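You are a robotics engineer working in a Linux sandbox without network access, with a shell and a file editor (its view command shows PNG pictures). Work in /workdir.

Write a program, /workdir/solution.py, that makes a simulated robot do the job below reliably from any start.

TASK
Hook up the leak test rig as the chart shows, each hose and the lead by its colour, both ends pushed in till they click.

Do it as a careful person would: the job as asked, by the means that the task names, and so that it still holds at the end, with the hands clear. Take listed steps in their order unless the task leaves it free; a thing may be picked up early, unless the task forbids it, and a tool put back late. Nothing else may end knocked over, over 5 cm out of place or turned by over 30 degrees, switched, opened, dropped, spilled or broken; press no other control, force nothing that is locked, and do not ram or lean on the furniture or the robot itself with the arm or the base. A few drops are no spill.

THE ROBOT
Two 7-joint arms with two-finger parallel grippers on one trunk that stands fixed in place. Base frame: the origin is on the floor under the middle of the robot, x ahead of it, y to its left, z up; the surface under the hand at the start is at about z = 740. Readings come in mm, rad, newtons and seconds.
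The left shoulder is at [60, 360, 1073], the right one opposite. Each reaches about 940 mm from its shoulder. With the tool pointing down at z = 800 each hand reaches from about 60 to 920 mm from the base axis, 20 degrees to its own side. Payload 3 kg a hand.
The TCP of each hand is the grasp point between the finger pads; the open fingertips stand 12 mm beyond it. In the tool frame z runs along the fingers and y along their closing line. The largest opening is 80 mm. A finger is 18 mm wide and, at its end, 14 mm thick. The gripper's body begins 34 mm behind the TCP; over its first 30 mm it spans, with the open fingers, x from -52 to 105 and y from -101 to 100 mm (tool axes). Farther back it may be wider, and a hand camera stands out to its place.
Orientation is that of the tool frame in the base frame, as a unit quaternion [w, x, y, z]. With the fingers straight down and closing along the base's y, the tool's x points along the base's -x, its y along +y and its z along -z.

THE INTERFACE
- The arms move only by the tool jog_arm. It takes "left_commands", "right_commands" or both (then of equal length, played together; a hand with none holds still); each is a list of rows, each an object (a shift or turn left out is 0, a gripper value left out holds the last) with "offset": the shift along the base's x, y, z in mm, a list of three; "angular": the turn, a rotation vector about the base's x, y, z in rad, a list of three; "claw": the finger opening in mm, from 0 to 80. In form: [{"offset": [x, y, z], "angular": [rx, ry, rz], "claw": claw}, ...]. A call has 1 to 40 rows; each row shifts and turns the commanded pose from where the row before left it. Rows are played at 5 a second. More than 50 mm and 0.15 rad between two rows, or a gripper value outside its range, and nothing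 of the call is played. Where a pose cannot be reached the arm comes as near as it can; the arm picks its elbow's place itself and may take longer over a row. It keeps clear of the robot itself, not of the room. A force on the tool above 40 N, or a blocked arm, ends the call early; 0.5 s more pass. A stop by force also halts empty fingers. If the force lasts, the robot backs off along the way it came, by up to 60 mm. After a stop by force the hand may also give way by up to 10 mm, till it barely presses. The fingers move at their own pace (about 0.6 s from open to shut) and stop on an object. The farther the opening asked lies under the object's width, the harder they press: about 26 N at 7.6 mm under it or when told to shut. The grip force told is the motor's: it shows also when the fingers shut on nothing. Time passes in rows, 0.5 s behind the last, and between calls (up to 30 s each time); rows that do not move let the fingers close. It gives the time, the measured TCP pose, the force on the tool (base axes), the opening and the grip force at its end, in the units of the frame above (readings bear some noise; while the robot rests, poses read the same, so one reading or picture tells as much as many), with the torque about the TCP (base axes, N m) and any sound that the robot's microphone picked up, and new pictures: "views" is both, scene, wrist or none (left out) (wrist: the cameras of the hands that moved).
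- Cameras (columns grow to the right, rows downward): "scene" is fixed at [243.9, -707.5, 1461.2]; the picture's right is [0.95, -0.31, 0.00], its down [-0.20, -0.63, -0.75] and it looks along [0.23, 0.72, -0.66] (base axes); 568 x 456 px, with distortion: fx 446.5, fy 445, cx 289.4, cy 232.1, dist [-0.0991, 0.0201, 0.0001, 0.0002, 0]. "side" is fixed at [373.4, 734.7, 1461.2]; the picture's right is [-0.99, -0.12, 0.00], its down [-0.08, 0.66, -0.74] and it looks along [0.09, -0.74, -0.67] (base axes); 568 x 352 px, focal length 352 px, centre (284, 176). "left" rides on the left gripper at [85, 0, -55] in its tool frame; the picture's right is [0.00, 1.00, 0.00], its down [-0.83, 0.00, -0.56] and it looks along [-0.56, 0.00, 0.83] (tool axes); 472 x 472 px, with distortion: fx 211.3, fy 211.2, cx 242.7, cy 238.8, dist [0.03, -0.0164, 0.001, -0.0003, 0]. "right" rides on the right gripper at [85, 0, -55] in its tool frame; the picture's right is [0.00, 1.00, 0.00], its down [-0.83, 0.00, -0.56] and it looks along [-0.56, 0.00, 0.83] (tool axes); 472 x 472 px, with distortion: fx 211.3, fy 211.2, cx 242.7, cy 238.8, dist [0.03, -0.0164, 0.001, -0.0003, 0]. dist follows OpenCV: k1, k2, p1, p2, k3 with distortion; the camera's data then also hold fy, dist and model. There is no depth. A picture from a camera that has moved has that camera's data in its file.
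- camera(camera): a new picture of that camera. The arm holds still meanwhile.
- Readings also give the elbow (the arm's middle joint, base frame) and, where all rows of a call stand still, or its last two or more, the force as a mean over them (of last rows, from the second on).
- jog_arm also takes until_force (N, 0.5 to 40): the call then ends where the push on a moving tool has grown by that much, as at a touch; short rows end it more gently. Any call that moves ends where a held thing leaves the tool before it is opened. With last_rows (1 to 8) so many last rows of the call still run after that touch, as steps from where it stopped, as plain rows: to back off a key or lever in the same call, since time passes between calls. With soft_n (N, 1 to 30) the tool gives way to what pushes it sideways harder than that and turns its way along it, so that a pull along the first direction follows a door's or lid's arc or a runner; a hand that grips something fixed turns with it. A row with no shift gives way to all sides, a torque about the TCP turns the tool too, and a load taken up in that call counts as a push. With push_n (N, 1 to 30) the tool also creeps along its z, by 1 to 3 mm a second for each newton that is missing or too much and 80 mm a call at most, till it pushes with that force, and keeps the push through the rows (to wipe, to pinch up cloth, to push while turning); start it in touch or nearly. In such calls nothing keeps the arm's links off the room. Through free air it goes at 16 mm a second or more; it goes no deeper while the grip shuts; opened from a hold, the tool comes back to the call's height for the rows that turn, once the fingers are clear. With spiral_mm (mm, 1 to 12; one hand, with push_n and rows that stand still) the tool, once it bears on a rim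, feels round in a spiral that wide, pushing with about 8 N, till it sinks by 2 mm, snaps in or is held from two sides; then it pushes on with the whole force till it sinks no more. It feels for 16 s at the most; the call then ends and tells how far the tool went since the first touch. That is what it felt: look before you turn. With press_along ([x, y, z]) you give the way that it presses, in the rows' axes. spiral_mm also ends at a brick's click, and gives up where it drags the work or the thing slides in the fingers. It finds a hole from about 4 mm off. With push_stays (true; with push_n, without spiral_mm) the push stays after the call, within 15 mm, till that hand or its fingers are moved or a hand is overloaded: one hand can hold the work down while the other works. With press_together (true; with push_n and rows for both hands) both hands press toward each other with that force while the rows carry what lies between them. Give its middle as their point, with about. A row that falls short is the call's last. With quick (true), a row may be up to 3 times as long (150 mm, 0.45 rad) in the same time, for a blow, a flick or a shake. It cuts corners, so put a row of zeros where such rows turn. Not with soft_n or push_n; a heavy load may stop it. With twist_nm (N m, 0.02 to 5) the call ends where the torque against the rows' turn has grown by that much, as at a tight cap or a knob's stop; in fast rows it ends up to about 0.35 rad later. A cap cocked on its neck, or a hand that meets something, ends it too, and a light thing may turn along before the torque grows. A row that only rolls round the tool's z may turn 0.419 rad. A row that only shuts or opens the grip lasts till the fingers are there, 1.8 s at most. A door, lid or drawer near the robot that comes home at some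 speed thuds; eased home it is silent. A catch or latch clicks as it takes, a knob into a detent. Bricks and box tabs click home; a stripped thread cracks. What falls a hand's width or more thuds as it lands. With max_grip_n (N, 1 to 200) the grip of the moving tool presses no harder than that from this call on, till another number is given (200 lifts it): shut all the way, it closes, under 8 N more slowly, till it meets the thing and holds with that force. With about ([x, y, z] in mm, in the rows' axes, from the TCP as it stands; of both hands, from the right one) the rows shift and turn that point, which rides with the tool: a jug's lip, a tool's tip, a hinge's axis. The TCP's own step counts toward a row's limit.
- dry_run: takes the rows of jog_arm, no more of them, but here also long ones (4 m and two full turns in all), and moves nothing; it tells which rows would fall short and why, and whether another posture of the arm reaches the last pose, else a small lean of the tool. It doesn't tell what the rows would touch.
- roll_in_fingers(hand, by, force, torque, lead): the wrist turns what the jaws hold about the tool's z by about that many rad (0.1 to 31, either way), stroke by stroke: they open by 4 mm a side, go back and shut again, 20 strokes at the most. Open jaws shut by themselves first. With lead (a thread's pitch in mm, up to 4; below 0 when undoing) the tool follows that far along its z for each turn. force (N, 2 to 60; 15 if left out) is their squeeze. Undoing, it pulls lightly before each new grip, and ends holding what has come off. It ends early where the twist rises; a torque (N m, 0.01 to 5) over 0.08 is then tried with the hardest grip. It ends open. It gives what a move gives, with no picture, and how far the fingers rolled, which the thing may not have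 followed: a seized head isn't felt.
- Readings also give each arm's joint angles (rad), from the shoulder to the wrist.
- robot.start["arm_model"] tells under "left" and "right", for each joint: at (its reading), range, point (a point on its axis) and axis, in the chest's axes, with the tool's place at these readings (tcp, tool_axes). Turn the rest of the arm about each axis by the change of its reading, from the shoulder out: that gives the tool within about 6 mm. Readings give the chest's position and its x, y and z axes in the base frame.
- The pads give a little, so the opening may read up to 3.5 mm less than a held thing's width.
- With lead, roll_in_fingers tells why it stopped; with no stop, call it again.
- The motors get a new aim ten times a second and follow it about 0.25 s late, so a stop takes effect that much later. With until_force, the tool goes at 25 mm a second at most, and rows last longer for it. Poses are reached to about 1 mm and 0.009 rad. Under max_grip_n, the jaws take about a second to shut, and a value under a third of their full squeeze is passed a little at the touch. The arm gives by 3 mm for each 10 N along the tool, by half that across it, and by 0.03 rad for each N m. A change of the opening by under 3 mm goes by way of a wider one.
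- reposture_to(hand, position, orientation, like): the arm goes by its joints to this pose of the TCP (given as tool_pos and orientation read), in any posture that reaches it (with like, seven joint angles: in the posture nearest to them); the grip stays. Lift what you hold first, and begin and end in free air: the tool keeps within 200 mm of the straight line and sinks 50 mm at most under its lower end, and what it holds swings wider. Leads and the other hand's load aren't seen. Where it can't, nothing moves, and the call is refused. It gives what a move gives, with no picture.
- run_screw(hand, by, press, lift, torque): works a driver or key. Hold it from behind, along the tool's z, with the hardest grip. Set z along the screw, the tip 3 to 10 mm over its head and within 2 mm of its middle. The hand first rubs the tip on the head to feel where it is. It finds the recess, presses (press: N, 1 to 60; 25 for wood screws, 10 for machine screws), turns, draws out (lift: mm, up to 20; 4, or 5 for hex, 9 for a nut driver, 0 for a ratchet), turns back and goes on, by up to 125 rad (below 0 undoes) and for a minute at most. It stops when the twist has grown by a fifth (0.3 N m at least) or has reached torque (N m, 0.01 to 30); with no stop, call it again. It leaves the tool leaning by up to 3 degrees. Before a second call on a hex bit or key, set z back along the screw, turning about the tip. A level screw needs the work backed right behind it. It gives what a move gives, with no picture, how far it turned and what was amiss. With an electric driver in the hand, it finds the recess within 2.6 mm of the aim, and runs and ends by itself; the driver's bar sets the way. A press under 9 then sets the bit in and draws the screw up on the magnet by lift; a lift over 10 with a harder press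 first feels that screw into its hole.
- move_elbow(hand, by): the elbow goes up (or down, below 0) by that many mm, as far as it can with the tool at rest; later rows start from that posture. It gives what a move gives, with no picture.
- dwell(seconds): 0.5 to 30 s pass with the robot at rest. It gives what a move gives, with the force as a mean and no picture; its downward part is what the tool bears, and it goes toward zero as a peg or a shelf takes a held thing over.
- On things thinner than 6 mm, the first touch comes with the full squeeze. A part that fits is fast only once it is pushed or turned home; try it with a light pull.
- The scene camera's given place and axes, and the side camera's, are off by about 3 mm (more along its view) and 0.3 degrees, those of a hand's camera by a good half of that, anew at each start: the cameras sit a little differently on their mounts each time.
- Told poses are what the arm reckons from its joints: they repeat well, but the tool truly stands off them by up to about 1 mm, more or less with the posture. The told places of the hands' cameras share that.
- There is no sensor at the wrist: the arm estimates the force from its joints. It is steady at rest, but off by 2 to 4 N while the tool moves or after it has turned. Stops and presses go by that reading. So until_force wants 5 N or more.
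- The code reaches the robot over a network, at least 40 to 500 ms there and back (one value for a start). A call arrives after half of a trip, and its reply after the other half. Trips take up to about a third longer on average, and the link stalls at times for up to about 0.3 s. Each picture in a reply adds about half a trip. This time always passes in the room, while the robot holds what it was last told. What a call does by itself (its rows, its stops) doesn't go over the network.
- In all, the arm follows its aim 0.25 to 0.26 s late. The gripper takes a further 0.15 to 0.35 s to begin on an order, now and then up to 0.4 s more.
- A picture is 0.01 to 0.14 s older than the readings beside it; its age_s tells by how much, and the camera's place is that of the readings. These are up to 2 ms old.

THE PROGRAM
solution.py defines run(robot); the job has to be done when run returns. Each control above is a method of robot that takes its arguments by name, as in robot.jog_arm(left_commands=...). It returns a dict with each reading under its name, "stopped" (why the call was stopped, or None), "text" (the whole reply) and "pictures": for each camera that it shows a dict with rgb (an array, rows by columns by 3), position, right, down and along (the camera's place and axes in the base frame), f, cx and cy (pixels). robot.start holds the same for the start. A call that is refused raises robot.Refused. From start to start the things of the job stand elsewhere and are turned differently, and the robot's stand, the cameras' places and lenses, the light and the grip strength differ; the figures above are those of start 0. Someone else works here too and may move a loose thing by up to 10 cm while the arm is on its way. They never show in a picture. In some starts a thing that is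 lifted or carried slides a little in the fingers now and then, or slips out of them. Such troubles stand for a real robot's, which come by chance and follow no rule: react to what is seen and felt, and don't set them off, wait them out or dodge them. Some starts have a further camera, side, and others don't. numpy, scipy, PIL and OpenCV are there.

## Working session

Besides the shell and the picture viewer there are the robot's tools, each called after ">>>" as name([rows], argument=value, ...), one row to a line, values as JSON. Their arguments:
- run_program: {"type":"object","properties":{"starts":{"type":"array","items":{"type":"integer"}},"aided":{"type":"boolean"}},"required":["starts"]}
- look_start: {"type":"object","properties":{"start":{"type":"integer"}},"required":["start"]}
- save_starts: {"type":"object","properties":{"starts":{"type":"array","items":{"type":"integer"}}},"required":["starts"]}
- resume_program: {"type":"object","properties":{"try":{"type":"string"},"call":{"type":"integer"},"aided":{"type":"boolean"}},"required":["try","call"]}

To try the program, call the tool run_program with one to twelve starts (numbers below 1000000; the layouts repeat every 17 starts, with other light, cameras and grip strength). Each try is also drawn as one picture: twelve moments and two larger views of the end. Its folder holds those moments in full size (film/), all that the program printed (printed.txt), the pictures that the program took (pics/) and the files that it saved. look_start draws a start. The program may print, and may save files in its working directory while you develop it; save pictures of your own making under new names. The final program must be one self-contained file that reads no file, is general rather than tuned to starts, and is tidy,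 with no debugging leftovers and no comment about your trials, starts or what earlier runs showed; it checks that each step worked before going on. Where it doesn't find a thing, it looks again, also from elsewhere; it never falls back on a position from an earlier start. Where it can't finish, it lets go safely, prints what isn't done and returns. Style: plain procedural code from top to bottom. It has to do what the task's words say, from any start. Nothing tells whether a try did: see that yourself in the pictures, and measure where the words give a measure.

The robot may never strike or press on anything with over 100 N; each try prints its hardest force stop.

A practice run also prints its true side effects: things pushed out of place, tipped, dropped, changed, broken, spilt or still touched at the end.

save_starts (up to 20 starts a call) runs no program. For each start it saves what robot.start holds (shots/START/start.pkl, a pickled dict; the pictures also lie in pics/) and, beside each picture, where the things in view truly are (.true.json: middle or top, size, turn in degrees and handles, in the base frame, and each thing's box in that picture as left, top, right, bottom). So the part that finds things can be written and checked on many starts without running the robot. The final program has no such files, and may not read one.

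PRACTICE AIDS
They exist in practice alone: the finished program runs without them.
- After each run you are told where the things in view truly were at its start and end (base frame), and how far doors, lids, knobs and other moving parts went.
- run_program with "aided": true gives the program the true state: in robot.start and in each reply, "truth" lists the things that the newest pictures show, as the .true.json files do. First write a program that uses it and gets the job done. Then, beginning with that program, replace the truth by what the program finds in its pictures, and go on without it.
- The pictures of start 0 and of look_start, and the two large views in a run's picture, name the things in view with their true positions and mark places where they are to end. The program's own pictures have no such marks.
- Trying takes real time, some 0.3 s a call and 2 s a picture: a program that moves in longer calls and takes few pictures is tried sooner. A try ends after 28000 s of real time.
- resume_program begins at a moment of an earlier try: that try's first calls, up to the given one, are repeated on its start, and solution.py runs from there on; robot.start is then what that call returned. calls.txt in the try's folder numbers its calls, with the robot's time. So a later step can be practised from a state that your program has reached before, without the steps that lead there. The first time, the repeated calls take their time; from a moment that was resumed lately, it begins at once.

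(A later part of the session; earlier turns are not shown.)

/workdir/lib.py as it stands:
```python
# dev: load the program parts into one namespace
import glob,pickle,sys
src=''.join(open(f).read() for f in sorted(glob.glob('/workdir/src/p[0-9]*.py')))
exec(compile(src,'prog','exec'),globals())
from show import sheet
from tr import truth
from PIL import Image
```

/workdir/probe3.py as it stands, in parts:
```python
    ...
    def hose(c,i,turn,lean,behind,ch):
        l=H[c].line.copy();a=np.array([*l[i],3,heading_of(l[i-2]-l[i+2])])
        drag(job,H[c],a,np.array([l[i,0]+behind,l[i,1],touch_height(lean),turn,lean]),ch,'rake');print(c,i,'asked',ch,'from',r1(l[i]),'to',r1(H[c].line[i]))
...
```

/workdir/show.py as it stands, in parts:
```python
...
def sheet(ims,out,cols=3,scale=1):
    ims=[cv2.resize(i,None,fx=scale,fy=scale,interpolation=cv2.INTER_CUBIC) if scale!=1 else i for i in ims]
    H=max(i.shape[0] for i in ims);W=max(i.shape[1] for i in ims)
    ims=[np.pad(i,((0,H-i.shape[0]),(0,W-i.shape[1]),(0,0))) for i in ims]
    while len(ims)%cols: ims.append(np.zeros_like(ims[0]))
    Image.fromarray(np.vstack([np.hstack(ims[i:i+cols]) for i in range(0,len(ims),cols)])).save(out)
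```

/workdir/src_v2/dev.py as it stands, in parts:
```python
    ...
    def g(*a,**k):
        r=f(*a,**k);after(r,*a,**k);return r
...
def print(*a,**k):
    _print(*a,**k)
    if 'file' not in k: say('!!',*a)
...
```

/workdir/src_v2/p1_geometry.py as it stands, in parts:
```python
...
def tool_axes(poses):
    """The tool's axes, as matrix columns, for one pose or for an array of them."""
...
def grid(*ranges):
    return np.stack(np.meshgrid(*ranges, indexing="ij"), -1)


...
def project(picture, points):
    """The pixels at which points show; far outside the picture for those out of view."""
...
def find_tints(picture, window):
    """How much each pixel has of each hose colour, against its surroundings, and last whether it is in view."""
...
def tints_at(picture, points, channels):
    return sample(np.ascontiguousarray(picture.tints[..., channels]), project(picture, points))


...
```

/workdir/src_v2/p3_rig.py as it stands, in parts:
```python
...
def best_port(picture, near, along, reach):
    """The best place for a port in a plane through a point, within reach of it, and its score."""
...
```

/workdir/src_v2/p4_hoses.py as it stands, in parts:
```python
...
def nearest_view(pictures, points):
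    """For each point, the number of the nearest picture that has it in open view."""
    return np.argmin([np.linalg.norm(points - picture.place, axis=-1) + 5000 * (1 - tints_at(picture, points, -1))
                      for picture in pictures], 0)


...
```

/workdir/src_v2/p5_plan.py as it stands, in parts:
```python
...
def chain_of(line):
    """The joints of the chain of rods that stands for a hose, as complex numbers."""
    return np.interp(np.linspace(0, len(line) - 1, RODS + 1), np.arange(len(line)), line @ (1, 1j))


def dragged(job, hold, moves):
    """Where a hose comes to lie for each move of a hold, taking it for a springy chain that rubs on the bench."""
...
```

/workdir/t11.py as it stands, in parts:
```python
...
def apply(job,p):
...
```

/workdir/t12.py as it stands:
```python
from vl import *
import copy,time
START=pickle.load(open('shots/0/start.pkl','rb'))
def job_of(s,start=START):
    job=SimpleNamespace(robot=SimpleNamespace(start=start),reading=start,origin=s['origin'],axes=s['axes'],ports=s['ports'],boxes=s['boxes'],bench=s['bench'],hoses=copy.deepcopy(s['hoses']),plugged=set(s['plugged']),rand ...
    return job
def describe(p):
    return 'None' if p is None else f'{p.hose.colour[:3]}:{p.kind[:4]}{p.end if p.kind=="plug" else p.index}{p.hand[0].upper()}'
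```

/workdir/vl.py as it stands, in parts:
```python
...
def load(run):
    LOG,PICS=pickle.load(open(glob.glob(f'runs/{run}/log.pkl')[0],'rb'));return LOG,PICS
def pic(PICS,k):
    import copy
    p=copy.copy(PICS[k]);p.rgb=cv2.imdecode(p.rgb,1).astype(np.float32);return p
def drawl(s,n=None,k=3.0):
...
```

View /workdir/v/a.png

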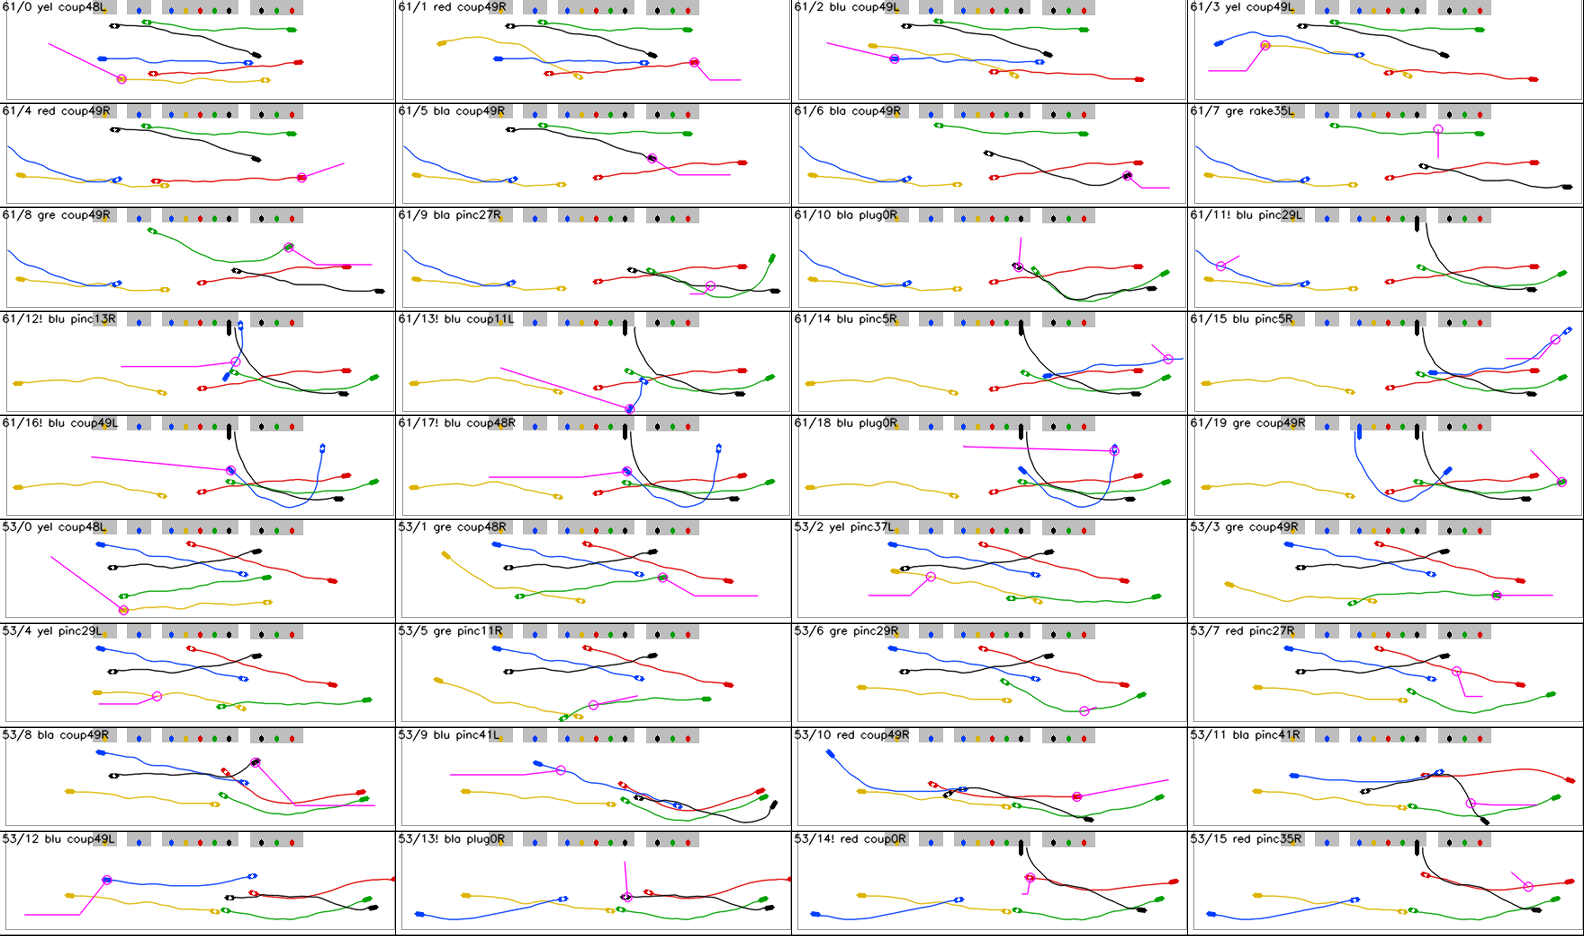

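```bash
cd /workdir && python -c "import mujoco;print(mujoco.__version__)"; python --version
```

```text
3.10.0
Python 3.13.15
```

```bash
cd /workdir
cat > sim.py <<'E'
# dev: my own toy model of five hoses on a bench (rig frame, mm outside, m inside), for testing the planner
import mujoco,numpy as np
from scipy.spatial.transform import Rotation as Rot
COL=("yellow","red","blue","green","black");N=20;L=0.022
def build(boxes,bench,EI=5e-4,mu=0.6,mc=0.010,black=0.33,seed=0):
    r=np.random.default_rng(seed);s='';eq=''
    for c in COL:
        rad=0.0025 if c=='black' else 0.003;k=EI/L*(black if c=='black' else 1)
        def coup(sg,x0): return (f'<geom type="cylinder" size=".0075" fromto="{x0-.014} 0 0 {x0+.014} 0 0" mass="{mc}"/>'
            f'<geom type="capsule" size=".0032" fromto="{x0+sg*.014} 0 0 {x0+sg*.027} 0 0" mass="0.0005"/><geom type="capsule" size=".0038" fromto="{x0-sg*.014} 0 0 {x0-sg*.021} 0 0" mass="0.0005"/>')
        j=f'<joint type="ball" stiffness="{k}" damping="{k*0.05}" armature="1e-5"/>'
        s+=f'<body name="{c}0"><freejoint/>'+coup(-1,0)
        for i in range(N): s+=f'<body name="{c}{i+1}" pos="{0.024 if i==0 else L} 0 0" euler="0 {r.normal()*1} {r.normal()*2}">{j}<geom type="capsule" size="{rad}" fromto="0 0 0 {L} 0 0" mass="{0.06*L}"/>'
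        s+=f'<body name="{c}{N+1}" pos="{L} 0 0">{j}'+coup(1,0.024)+'</body>'*(N+2)
    for n in range(11): eq+=f'<weld name="w{n}" body1="m{n}" body2="red0" active="false" solref="0.01 1" solimp=".98 .999 .001" torquescale="0.2"/>'
    mo=''.join(f'<body name="m{n}" mocap="true"/>' for n in range(11))+'<body name="fin" mocap="true" pos="0 0 1"><geom type="box" size=".009 .014 .03" pos="0 0 .03" contype="2" conaffinity="0"/></body>'
    bx=''.join(f'<geom type="box" pos="{" ".join(map(str,(np.array(a)+b)/2000))}" size="{" ".join(map(str,(np.array(b)-a)/2000))}" contype="2" conaffinity="0"/>' for a,b in ([(a[0]+8,*a[1:]),b] for a,b in boxes[:6]))
    f,l,rr=bench.front/1e3,bench.left/1e3,bench.right/1e3
    xml=f'''<mujoco><option timestep="0.003" integrator="implicitfast" iterations="20" tolerance="1e-6" jacobian="sparse" solver="Newton"/><default><geom friction="{mu}" conaffinity="3" solref="0.008 1"/></default>
    <worldbody><geom type="box" pos="{(f+.4)/2} {(l+rr)/2} -.02" size="{(.4-f)/2} {(l-rr)/2} .02" contype="2" conaffinity="0"/><geom type="plane" pos="0 0 -.74" size="3 3 1" contype="2" conaffinity="0"/>{bx}{mo}{s}</worldbody><equality>{eq}</equality></mujoco>'''
    return mujoco.MjModel.from_xml_string(xml)
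def q(R): x,y,z,w=R.as_quat();return np.array([w,x,y,z])
def rq(a): return Rot.from_quat([*a[1:],a[0]])
def yaw(d): return Rot.from_euler('z',d,degrees=True)
class World:
    def __init__(s,lines,order,boxes,bench,**k):
        s.m=m=build(boxes,bench,**k);s.d=d=mujoco.MjData(m);s.b={c:[m.body(f'{c}{i}').id for i in range(N+2)] for c in COL};s.plugs={}
        for c in COL:
            p=lines[c]/1e3;a=np.r_[0,np.cumsum(np.linalg.norm(np.diff(p,axis=0),axis=1))];t=np.r_[0,0.024+L*np.arange(N+1),0.048+L*N];t=t/t[-1]*a[-1]
            z=np.interp(t,a,p[:,0])+1j*np.interp(t,a,p[:,1]);ang=np.degrees(np.angle(np.diff(z)))
            for i,b in enumerate(s.b[c]):
                adr=m.jnt_qposadr[m.body_jntadr[b]]
                if i==0: d.qpos[adr:adr+7]=[*p[0],0.008+0.011*order.index(c),*q(yaw(ang[0]))]
                else: d.qpos[adr:adr+4]=q(rq(m.body_quat[b]).inv()*yaw(ang[i]-ang[i-1]))
        k=m.jnt_stiffness.copy();m.jnt_stiffness[:]=0;s.run(0.25);m.jnt_stiffness[:]=k;s.run(0.2)
    def run(s,t): mujoco.mj_step(s.m,s.d,int(t/s.m.opt.timestep))
    def pts(s,c):
        p=s.d.xpos[s.b[c]];return np.vstack([p,p[-1]+s.d.xmat[s.b[c][-1]].reshape(3,3)[:,0]*0.024])*1e3
    def coupling(s,c,e):
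        ax=s.d.xmat[s.b[c][-e]].reshape(3,3)[:,0]*(2*e-1);return np.array([*s.pts(c)[-e][:2],8.5,np.degrees(np.arctan2(ax[1],ax[0]))])
    def weld(s,n,b,pos,head):
        m,d=s.m,s.d;d.mocap_pos[n]=pos;d.mocap_quat[n]=q(yaw(head));m.eq_obj2id[n]=b;R=yaw(head).inv()
        m.eq_data[n,:3]=0;m.eq_data[n,3:6]=R.apply(d.xpos[b]-pos);m.eq_data[n,6:10]=q(R*rq(d.xquat[b]));d.eq_active[n]=1
    def carry(s,n,ways,finger=None,v=0.25):
        m,d=s.m,s.d
        for a,b in zip(ways,ways[1:]):
            k=max(2,int(max(np.linalg.norm(b[:3]-a[:3])/1e3/v,abs(b[3]-a[3])/90)/0.009))
            for u in np.arange(1,k+1)/k:
                p=a+(b-a)*u;d.mocap_pos[n]=p[:3]/1e3;h=np.radians(p[3])/2;d.mocap_quat[n]=np.cos(h),0,0,np.sin(h)
                if finger is not None: d.mocap_pos[11]=*d.mocap_pos[n][:2],finger/1e3
                mujoco.mj_step(m,d,3)
                for port in list(s.plugs):
                    f=d.efc_force[(d.efc_type==0)&(d.efc_id==port)]
                    if len(f) and np.linalg.norm(f[:3])>12: d.eq_active[port]=0;del s.plugs[port]
        d.mocap_pos[11]=0,0,1
    def body_near(s,c,xy):
        p=s.pts(c);mid=np.vstack([p[0],(p[1:-2]+p[2:-1])/2,p[-1]]);i=np.linalg.norm(mid[:,:2]-xy,axis=1).argmin();return i,mid[i]
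    def pull(s,c,anchor,carry,lift):
        i,p=s.body_near(c,anchor[:2]);s.weld(10,s.b[c][i],np.r_[anchor[:2],p[2]]/1e3,0)
        w=[np.array([*(anchor[:2]+x[:2]-carry[0][:2]),p[2]+lift,x[3]-carry[0][3]]) for x in carry];base=7.5 if i in(0,N+1) else 3
        s.carry(10,[w[0]-(0,0,lift,0),*w,*([np.r_[w[-1][:2],base+3,w[-1][3]]] if lift else [])],None if lift else p[2]+base+1.5)
        s.run(0.1);s.d.eq_active[10]=0;s.run(0.5)
    def plug(s,c,anchor,carry,port,y):
        i,p=s.body_near(c,anchor[:2]);i=0 if i<N/2 else N+1;s.weld(port,s.b[c][i],p/1e3,anchor[3])
        w=[np.array([x[0]+7*np.cos(np.radians(x[3])),x[1]+7*np.sin(np.radians(x[3])),x[2]-7.5,x[3]]) for x in carry[:-1]]
        s.carry(port,[np.r_[p,anchor[3]],*w,np.array([-45,y,50,0]),np.array([-24,y,50,0])]);s.plugs[port]=c,int(i>0);s.run(0.4)
E
cat > t25.py <<'E'
# calibrate sim on logged single pulls
from t12 import *
import sim
T=[]
for s in (51,52,53,54,55,57,58,59,60,61,62):
    LOG,_=load(f'015_start{s}');txt=open(f'runs/015_start{s}/log.txt').read().split('\n#')
    for n,(a,b) in enumerate(zip(LOG,LOG[1:])):
        p=a['plan']
        if p is None or p.kind=='plug' or a['plugged'] or n>3 or '!!' in txt[n]: continue
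        if all(h.line is not None and len(h.line)>45 for x in(a,b) for h in x['hoses'].values()): T.append((s,n,a,b))
def dist(l1,l2):
    c1,c2=chain_of(l1),chain_of(l2);return min(np.abs(c1-c2).mean(),np.abs(c1-c2[::-1]).mean())
def trial(**k):
    E=[];t=time.time()
    for s,n,a,b in T[::2]:
        p=a['plan'];c=p.hose.colour
        w=sim.World({k:h.line for k,h in a['hoses'].items()},list(sim.COL),a['boxes'],a['bench'],**k)
        w.pull(c,p.anchor,p.carry,0 if p.kind=='rake' else 32)
        job=job_of(a);ch=dragged(job,p,(p.carry[-1]-p.carry[0])[None,[0,1,3]])[0]
        E.append((dist(w.pts(c)[:,:2],b['hoses'][c].line),dist(np.c_[ch.real,ch.imag],b['hoses'][c].line),max(dist(w.pts(o)[:,:2],b['hoses'][o].line) for o in sim.COL if o!=c)))
    E=np.array(E);print(k,len(E),np.round(np.median(E,0),1),np.round(E.mean(0),1),round((time.time()-t)/len(E),1),flush=True)
if __name__=='__main__':
    for k in eval(sys.argv[1]): trial(**k)
E
OMP_NUM_THREADS=1 timeout 550 python t25.py "[{}]"
```

```text
{} 22 [21.7 10.5  9.4] [38.1 14.2 32.1] 1.7
```

```bash
cd /workdir && export OMP_NUM_THREADS=1; (timeout 550 python t25.py "[dict(EI=2e-4),dict(EI=1e-3),dict(EI=2e-4,mc=.02),dict(EI=8e-5)]" &  timeout 550 python t25.py "[dict(mc=.02),dict(mu=1),dict(EI=2e-4,mu=1),dict(EI=2e-4,mc=.005)]"; wait)
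```

```text
{'mc': 0.02} 22 [22.1 10.5  7.9] [34.9 14.2 25.1] 1.7
{'EI': 0.0002} 22 [23.3 10.5  6. ] [29.4 14.2 29. ] 1.8
{'mu': 1} 22 [18.6 10.5  8.6] [21.8 14.2 31.7] 1.7
{'EI': 0.001} 22 [18.4 10.5 12.4] [30.3 14.2 33. ] 1.6
{'EI': 0.0002, 'mu': 1} 22 [20.1 10.5  6.7] [22.2 14.2 30.1] 1.7
{'EI': 0.0002, 'mc': 0.02} 22 [21.3 10.5  6.1] [22.9 14.2 27.7] 1.8
{'EI': 0.0002, 'mc': 0.005} 22 [19.8 10.5  7.4] [23.2 14.2 36.8] 1.8
{'EI': 8e-05} 22 [23.6 10.5  7.2] [30.1 14.2 27.6] 2.0
```

```bash
cd /workdir && export OMP_NUM_THREADS=1; cat > t26.py <<'E'
from t25 import *
ims=[]
for s,n,a,b in T[::2][:16]:
    p=a['plan'];c=p.hose.colour
    w=sim.World({k:h.line for k,h in a['hoses'].items()},list(sim.COL),a['boxes'],a['bench'],EI=5e-4,mu=1,mc=.015)
    w.pull(c,p.anchor,p.carry,0 if p.kind=='rake' else 32)
    im=drawl(dict(b,plan=p),f'{s}/{n}')
    for o in sim.COL:
        for x in w.pts(o): cv2.circle(im,(int((660-x[1])/3),int((45-x[0])/3)),1,RGB[o],-1)
    ims.append(im)
sheet(ims,'v/a.png',4,.9)
E
python t26.py
```

```text
(no output)
```

View /workdir/v/a.png

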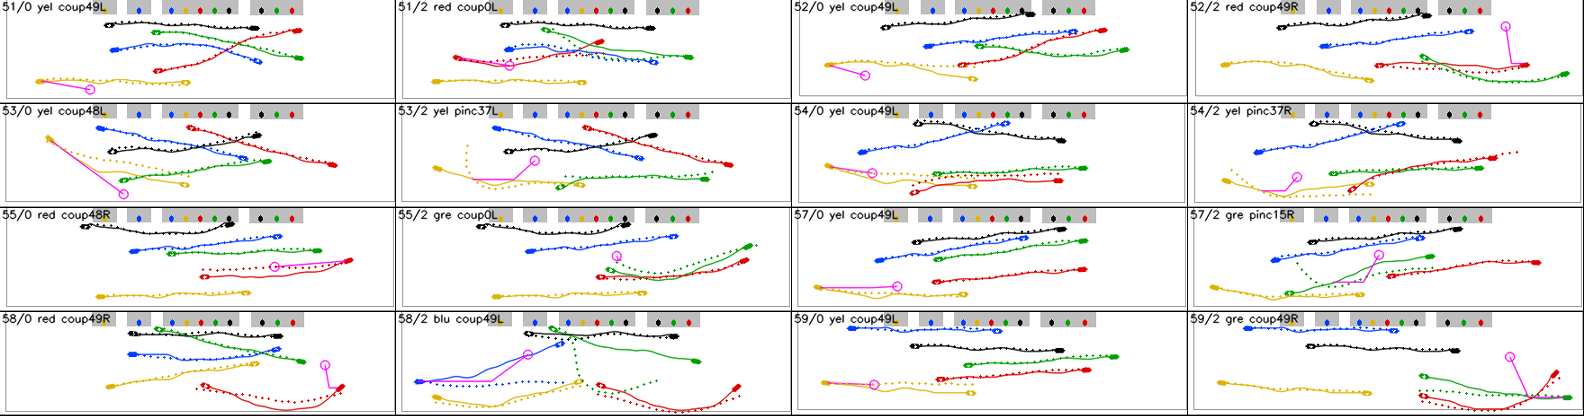

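```bash
cd /workdir && export OMP_NUM_THREADS=1; sed -i 's/black=0.33,seed=0)/black=0.33,seed=0,fl=0)/; s/armature="1e-5"\/>/armature="1e-5" frictionloss="{fl}" solreffriction="0.006 1" solimpfriction="0.99 0.999 0.001"\/>/' sim.py
(timeout 550 python t25.py "[dict(mu=1,fl=1e-3),dict(mu=1,fl=3e-3),dict(mu=.7,fl=2e-3,EI=2e-4)]" &  timeout 550 python t25.py "[dict(mu=1,fl=2e-3,EI=2e-4),dict(mu=1,fl=2e-3,EI=1e-3),dict(mu=1,fl=5e-3,EI=5e-4,mc=.02)]"; wait)
```

```text
{'mu': 1, 'fl': 0.002, 'EI': 0.0002} 22 [19.8 10.5  4. ] [20.4 14.2 24.1] 2.3
{'mu': 1, 'fl': 0.001} 22 [19.4 10.5  4.8] [20.1 14.2 29. ] 2.5
{'mu': 1, 'fl': 0.002, 'EI': 0.001} 22 [15.3 10.5  4.8] [18.3 14.2 30.2] 1.8
{'mu': 1, 'fl': 0.003} 22 [16.6 10.5  4.7] [18.7 14.2 29.4] 1.9
{'mu': 1, 'fl': 0.005, 'EI': 0.0005, 'mc': 0.02} 22 [16.5 10.5  4. ] [18.6 14.2 18.6] 1.6
{'mu': 0.7, 'fl': 0.002, 'EI': 0.0002} 22 [17.8 10.5  4.1] [20.1 14.2 23.6] 1.7
```

```bash
cd /workdir && grep -B5 'fell short' runs/015_start52/log.txt | cut -c1-170; python - <<'E'
from vl import *
LOG,PICS=load('015_start53')
ks=[n for n,s in enumerate(LOG) if s['hoses']['black'].ends[1] is None]
print(ks)
k=ks[0]
sheet([drawl(LOG[n],n) for n in (k-1,k,k+1,k+4,k+8,len(LOG)-1)],'v/a.png',3)
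sheet([pic(PICS,LOG[n]['npic']+o).rgb.astype(np.uint8)[::-1,::-1][150:].copy() for n in (k,len(LOG)-1) for o in (-3,-2,-1)],'v/b.png',3)
E
```

```text
  jog {'push_n': 16, 'spiral_mm': 6} at [-13.8, -104.3, 61.5, 0.8, 35.2] F [-7.1, 8.4, -1.9] None 
  jog {'push_n': 14} at [-12.6, -104.4, 63.5, 0.7, 30.6] F [-14.0, 7.8, 1.0] None 
  jog {'push_n': 14} at [-12.4, -104.3, 61.6, 0.8, 34.4] F [-12.4, 6.8, 0.3] None 
  jog {'push_n': 14} at [-11.4, -104.3, 59.7, 0.5, 39.0] F [-15.5, 8.2, -0.5] snap 
  seated [10.6, -0.5, 0.8, 0.5, 4.0] [-15.5, 8.2, -0.5]
!! Looking again: the right hand did not get where it should (it fell short)
[30, 31, 32, 33, 34, 35, 36, 37, 38, 39, 40, 41, 42, 43, 44, 45, 46]
```

View /workdir/v/a.png

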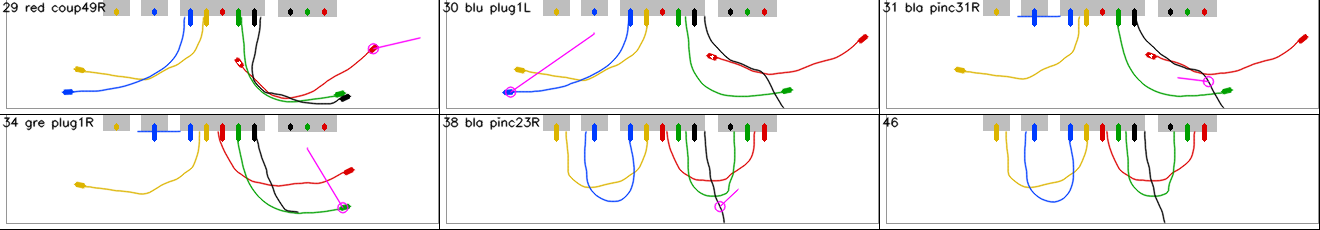

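View /workdir/v/b.png

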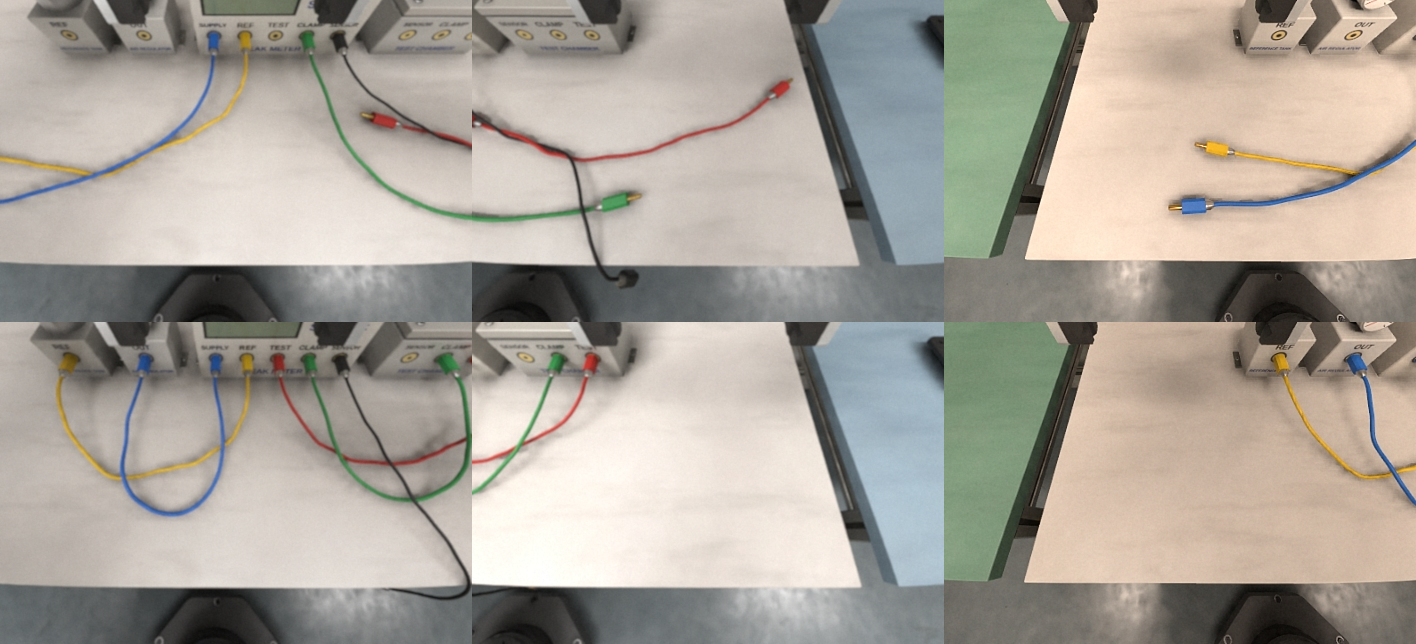

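```bash
cd /workdir && python - <<'E'
import glob,re
for s in range(51,63):
    t=open(f'runs/015_start{s}/log.txt').read().split('\n#');o=[]
    for b in t:
        m=re.match(r'#?\d+ t=\d+ (\w+) plug(\d) (\w)',b)
        if not m or 'home' not in b: continue
        se=re.search(r'seated \[([^,]+), ([^,]+), ([^,]+),.*\] \[([^,]+), ([^,]+),',b)
        n=b.count("'spiral_mm'"),b.count("{'push_n': 14}")
        o.append(f"{m[1][:3]}{m[2]}{m[3].upper()}{'s'*n[0]}{'r'*n[1]}:"+(f"{float(se[1]):.0f},{float(se[2])+0.15*float(se[5]):.1f},{float(se[3]):.0f}" if se else 'FAIL'))
    print(s,' '.join(o))
E
cat > t27.py <<'E'
from t12 import *
def xings(a,b):
    a,b=a@(1,1j),b@(1,1j);da,db=np.diff(a)[:,None],np.diff(b);g=b[:-1]-a[:-1,None];c=(da.conj()*db).imag+1e-9
    s,t=(g.conj()*db).imag/c,(g.conj()*da).imag/c;m=(s>=0)&(s<1)&(t>=0)&(t<1);p=(a[:-1,None]+s*da)[m];return np.c_[p.real,p.imag]
ims=[]
for s in (51,52,53,54,55,58,60,61,62):
    LOG,PICS=load(f'015_start{s}')
    for n in (0,4):
        st=LOG[n];P=[find_tints(pic(PICS,st['npic']+o),51) for o in(-3,-2,-1)];H=list(st['hoses'].values())
        for i,a in enumerate(H):
            for j,b in enumerate(H[:i]):
                for x in xings(a.line,b.line):
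                    p=np.array([[*x,5.]]);pc=P[nearest_view(P,p)[0]];v=tints_at(pc,p[None]+grid([-2,0,2],[-2,0,2],[0]).reshape(-1,3),[i,j]).mean((0,1));u=project(pc,p)[0]
                    im=cv2.resize(cv2.getRectSubPix(pc.rgb.astype(np.uint8),(32,24),tuple(map(float,u))),(112,84),interpolation=cv2.INTER_CUBIC)
                    cv2.putText(im,f'{(a,b)[int(v[1]>v[0])].colour[:3]} {v.max():.1f} {v.min():.1f}',(1,11),0,0.42,(255,0,255),1);ims.append(im)
sheet(ims,'v/a.png',12)
E
python t27.py
```

```text
51 blu0R:2,-0.3,-1 gre0L:4,0.7,-0 yel0R:3,-0.7,0 red0L:4,0.3,0 blu1L:1,-0.2,-0 gre1Rs:6,0.4,1 yel1L:1,1.2,-1 red1R:4,-0.3,-1
52 bla0Rsrrr:11,0.7,1 blu0Rsr:11,2.2,2 gre0Ls:9,2.1,-0 yel0Rs:11,2.5,-0 red0Ls:8,2.9,0 blu1Lsrr:7,3.4,-2 bla1Rsrrr:8,-1.3,1 gre1Rsrrr:10,-1.7,-0 yel1Lsr:9,1.4,2 red1Rsrrr:10,-4.3,1
53 bla0R:2,1.9,1 blu0Rsrrr:2,2.2,-1 gre0R:2,3.1,0 yel0R:1,2.2,1 blu1Ls:1,3.9,-0 red0Ls:1,3.4,0 gre1R:1,3.9,-0 yel1Ls:1,4.8,0 red1Rs:2,3.4,-1
54 bla0Ls:0,1.5,0 blu0R:1,3.2,-0 gre0R:1,2.0,-0 yel0R:1,3.8,-1 red0Ls:1,2.7,0 blu1L:-1,2.6,0 bla1R:1,0.1,0 gre1R:1,-1.5,-0 yel1R:2,2.8,-0 red1Rs:1,-2.6,0
55 bla0L:-1,0.7,-1 blu0L:1,0.7,0 gre0L:-1,0.4,-0 yel0R:0,0.8,0 red0L:-1,0.3,0 blu1L:0,1.8,-0 bla1R:-1,0.5,0 gre1Rs:-0,0.0,0 red1L:-2,0.5,-0 yel1L:0,2.7,-0
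56 
57 bla0Ls:-1,1.3,0 blu0R:-1,0.1,-0 gre0L:0,0.5,0 yel0R:1,1.2,0 red0L:0,0.5,0 blu1L:0,0.4,0 yel1Ls:2,1.5,0 red1R:0,2.6,-0
58 bla0Ls:2,2.4,-0 blu0L:-0,1.5,-0 gre0L:1,2.2,-0 yel0L:-0,1.9,-1 red0L:-0,2.2,-0 blu1L:-1,-1.2,-0 bla1Rs:3,2.4,-0 gre1R:3,2.7,-0 yel1L:-0,-2.2,-1 red1R:2,2.4,-0
59 bla0R:1,-1.9,-0 blu0R:0,0.4,-0 gre0R:2,-0.7,-0 yel0R:-0,-0.3,-0 red0L:1,-0.4,0 blu1Ls:-2,1.5,-2 bla1Rs:1,-3.2,0 yel1Ls:1,2.2,2
60 bla0L:1,1.6,-1 blu0R:3,3.2,-0 gre0Ls:2,2.4,0 yel0R:2,3.5,-0 red0Ls:1,2.7,0 blu1L:-0,2.7,-0 bla1R:4,0.3,0 gre1R:4,-0.8,0 red1R:3,-1.4,0 yel1L:-1,1.5,0
61 bla0R:-3,0.4,0 blu0R:-4,1.0,0 gre0R:-3,1.2,0 yel0R:-2,2.1,-0 red0L:-3,1.0,-0 blu1L:-3,0.6,0 bla1R:-4,1.3,0 gre1R:-3,0.6,-0 yel1R:-2,1.4,-1 red1R:-3,0.3,-0
62 bla0R:5,0.9,-0 blu0R:6,-0.6,-0 gre0R:4,0.2,-0 yel0R:4,-0.9,-0 red0Ls:6,0.1,0 blu1L:5,-0.7,-0 bla1R:5,0.8,0 gre1R:5,0.5,-1 yel1Rs:5,-1.0,0 red1R:4,0.5,0
```

View /workdir/v/a.png

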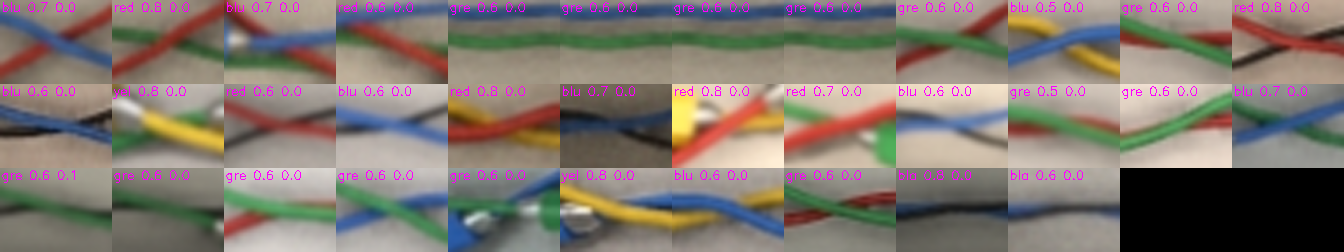

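```bash
cd /workdir
cat > t28.py <<'E'
from t12 import *
TR={0:(608,-13),9:(608,-13),1:(659,-64),15:(659,-64),2:(659,-114),3:(510,-63),12:(510,-63),4:(509,86),5:(610,-63),6:(510,35),7:(658,86),8:(708,-14),10:(509,-113),11:(509,-113),13:(561,36),16:(561,36),14:(558,-62)}
if __name__=='__main__':
  for s in (51,52,53,54,55,57,58,59,60,61,62):
    LOG,PICS=load(f'015_start{s}');st=LOG[0];o=f'{s} err {np.round(st["origin"][:2]-TR[s%17],1)} yaw {np.degrees(st["axes"][1,0]):.2f} n={st["npic"]}'
    for k in (-3,-2,-1):
        p=pic(PICS,st['npic']+k);R=[best_port(p,q,np.eye(3)[:2],12) for q in st['ports']];ok=[r[1]>0.6 for r in R]
        d=np.array([r[0] for r in R])-st['ports'];o+=f' | {sum(ok)} {np.round(d[ok].mean(0)[:2]+st["origin"][:2]-TR[s%17],1)}'
    print(o)
E
python t28.py; python -c "
import json;print(json.load(open('start0/pics/000_left.json')))"
```

```text
51 err [-0.7 -0.9] yaw -0.47 n=6 | 9 [-0.2 -0.3] | 2 [-2.9  0.8] | 4 [ 2.6 -2.1]
52 err [-6.5  2. ] yaw 0.07 n=6 | 10 [-0.1  3.5] | 3 [0.3 6.6] | 4 [-5.8 -1.9]
53 err [-0.3 -4.1] yaw -0.04 n=6 | 5 [ 3.4 -3.2] | 1 [ 0.3 -3.3] | 4 [-0.1 -3.3]
54 err [ 0.  -0.8] yaw 0.15 n=6 | 10 [ 0.7 -1.4] | 3 [1.1 0.6] | 4 [-3.4 -6.3]
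55 err [-0.1 -1.5] yaw 0.19 n=6 | 10 [-0.9 -1.8] | 3 [1.3 0.7] | 4 [ 1.  -0.7]
57 err [-0.2 -0.8] yaw -0.00 n=6 | 10 [-1.4  0. ] | 3 [-0.9  1.5] | 3 [-1.6 -3.1]
58 err [0.5 0.8] yaw -0.13 n=6 | 10 [2.5 2.8] | 3 [ 2.3 -1.2] | 4 [-0.8  1.3]
59 err [ 0.7 -1.3] yaw -0.34 n=6 | 10 [ 2.5 -1.4] | 3 [-0.1  0.5] | 3 [ 5.9 -3.4]
60 err [ 0.6 -0.2] yaw -0.19 n=6 | 10 [ 4.  -0.1] | 3 [ 4.7 -0.5] | 4 [-0.4 -2.6]
61 err [ 2.7 -1. ] yaw 0.03 n=6 | 10 [ 1.1 -2. ] | 1 [ 1.5 -1.2] | 4 [ 3.1 -1.7]
62 err [-4.3 -0.3] yaw -0.07 n=6 | 9 [-0.2 -0.2] | 3 [-1.4  1.1] | 4 [-2.8 -0.1]
{'position': [433.7, 222.2, 1151.4], 'right': [-0.0009, 1.0, 0.0], 'down': [0.8268, 0.0008, 0.5625], 'along': [0.5625, 0.0005, -0.8268], 'f': 211.3, 'cx': 242.7, 'cy': 238.8, 'fy': 211.2, 'dist': [0.03, -0.0164, 0.001, -0.0003, 0], 'model': 'radial', 'age_s': 0.12}
```

```bash
cd /workdir && cat > t29.py <<'E'
from t12 import *
LOG,PICS=load('015_start55');st=LOG[0];ports=st['ports'];job=job_of(st)
CA=np.array([[0,1,0],[-.83,0,-.56],[-.56,0,.83]]);CA/=np.linalg.norm(CA,axis=1)[:,None]
def cam(pose):
    T=tool_axes(pose);return np.array(pose[:3])+T@(85,0,-55),CA@T.T
def sk(v): return np.cross(np.eye(3),v)
def mc(sets,n=400):
    r=np.random.default_rng(0);E=[];G=[]
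    pri=np.array([1.7,1.7,2.5,.003,.003,.003]*2)
    for _ in range(n):
        e=r.normal(size=12)*pri;A=[np.c_[np.diag(.6/pri),np.zeros((12,20))]];b=[np.zeros(12)]
        for h in (0,1):
            for pose in sets:
                pose=np.array(pose,float)*(1,1-2*h,1,1-2*h,1);c,ax=cam(pose);k=r.normal(size=6)*(.4,.4,.4,.0007,.0007,.0007)
                for i,P in enumerate(ports):
                    v=P-c;l=ax@v;u=v/np.linalg.norm(v)
                    if abs(l[:2]/l[2]).max()>1.0 or l[2]<0 or u[0]<.3 or np.linalg.norm(v)>560: continue
                    Pr=np.eye(3)-np.outer(u,u);J=np.c_[ax.T,-sk(v)@ax.T];row=np.zeros((3,32));row[:,6*h:6*h+6]=-Pr@J;row[:,12+2*i:14+2*i]=Pr[:,:2]
                    A.append(row);b.append(Pr@(-J@(e[6*h:6*h+6]+k)+r.normal(size=3)*.4))
        x=np.linalg.lstsq(np.vstack(A),np.concatenate(b),rcond=None)[0];d=x[12:].reshape(10,2);E.append((d[:,0].mean(),*d[[0,4,9],1],d[0,0]))
        c,ax=cam(np.array([0,0,45,0,0.]));v=np.array([0,0,8])-c;J=np.c_[ax.T,-sk(v)@ax.T];w=J@(x[:6]-e[:6]);w0=J@e[:6];G.append([*(w-v*w[2]/v[2])[:2],*(w0-v*w0[2]/v[2])[:2]])
    return np.round(np.std(E,0),1),np.round(np.std(G,0),1)
far=(-210,200,260,180,-15);mid=(-134,0,240,180,4);out=(-134,410,240,180,4)
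for name,S in dict(A=[far],B=[far,mid],C=[far,mid,(-170,100,240,90,20)],C2=[far,mid,(-170,100,240,-90,20)],C3=[far,(-150,100,200,90,20),(-150,100,200,-90,20)],C4=[far,(-150,100,170,60,20)],C5=[far,(-110,100,170,180,0),(-170,100,170,45,20)],C6=[far,(-110,100,200,180,0),(-150,100,200,90,20),(-150,100,200,-90,20)],C7=[far,mid,(-150,100,220,120,10),(-150,100,220,-120,10)]).items(): print(name,*mc(S))
E
python t29.py
```

```text
A [2.1 2.3 1.4 2.3 2.4] [1.7 1.5 2.3 1.7]
B [1.5 1.7 1.4 1.7 1.8] [1.4 1.3 2.2 1.8]
C [0.4 0.7 0.5 0.7 0.8] [0.8 0.5 2.4 1.8]
C2 [0.4 0.9 0.5 0.9 1. ] [0.9 0.5 2.3 1.7]
C3 [0.4 0.8 0.4 0.8 0.8] [0.6 0.5 2.4 1.7]
C4 [0.5 0.8 0.6 0.8 1.1] [0.8 0.5 2.4 1.7]
C5 [0.4 0.9 0.6 0.8 1. ] [0.8 0.7 2.4 1.7]
C6 [0.3 0.8 0.4 0.7 0.8] [0.6 0.5 2.4 1.6]
C7 [0.4 0.9 0.4 0.8 0.8] [0.7 0.5 2.5 1.7]
```

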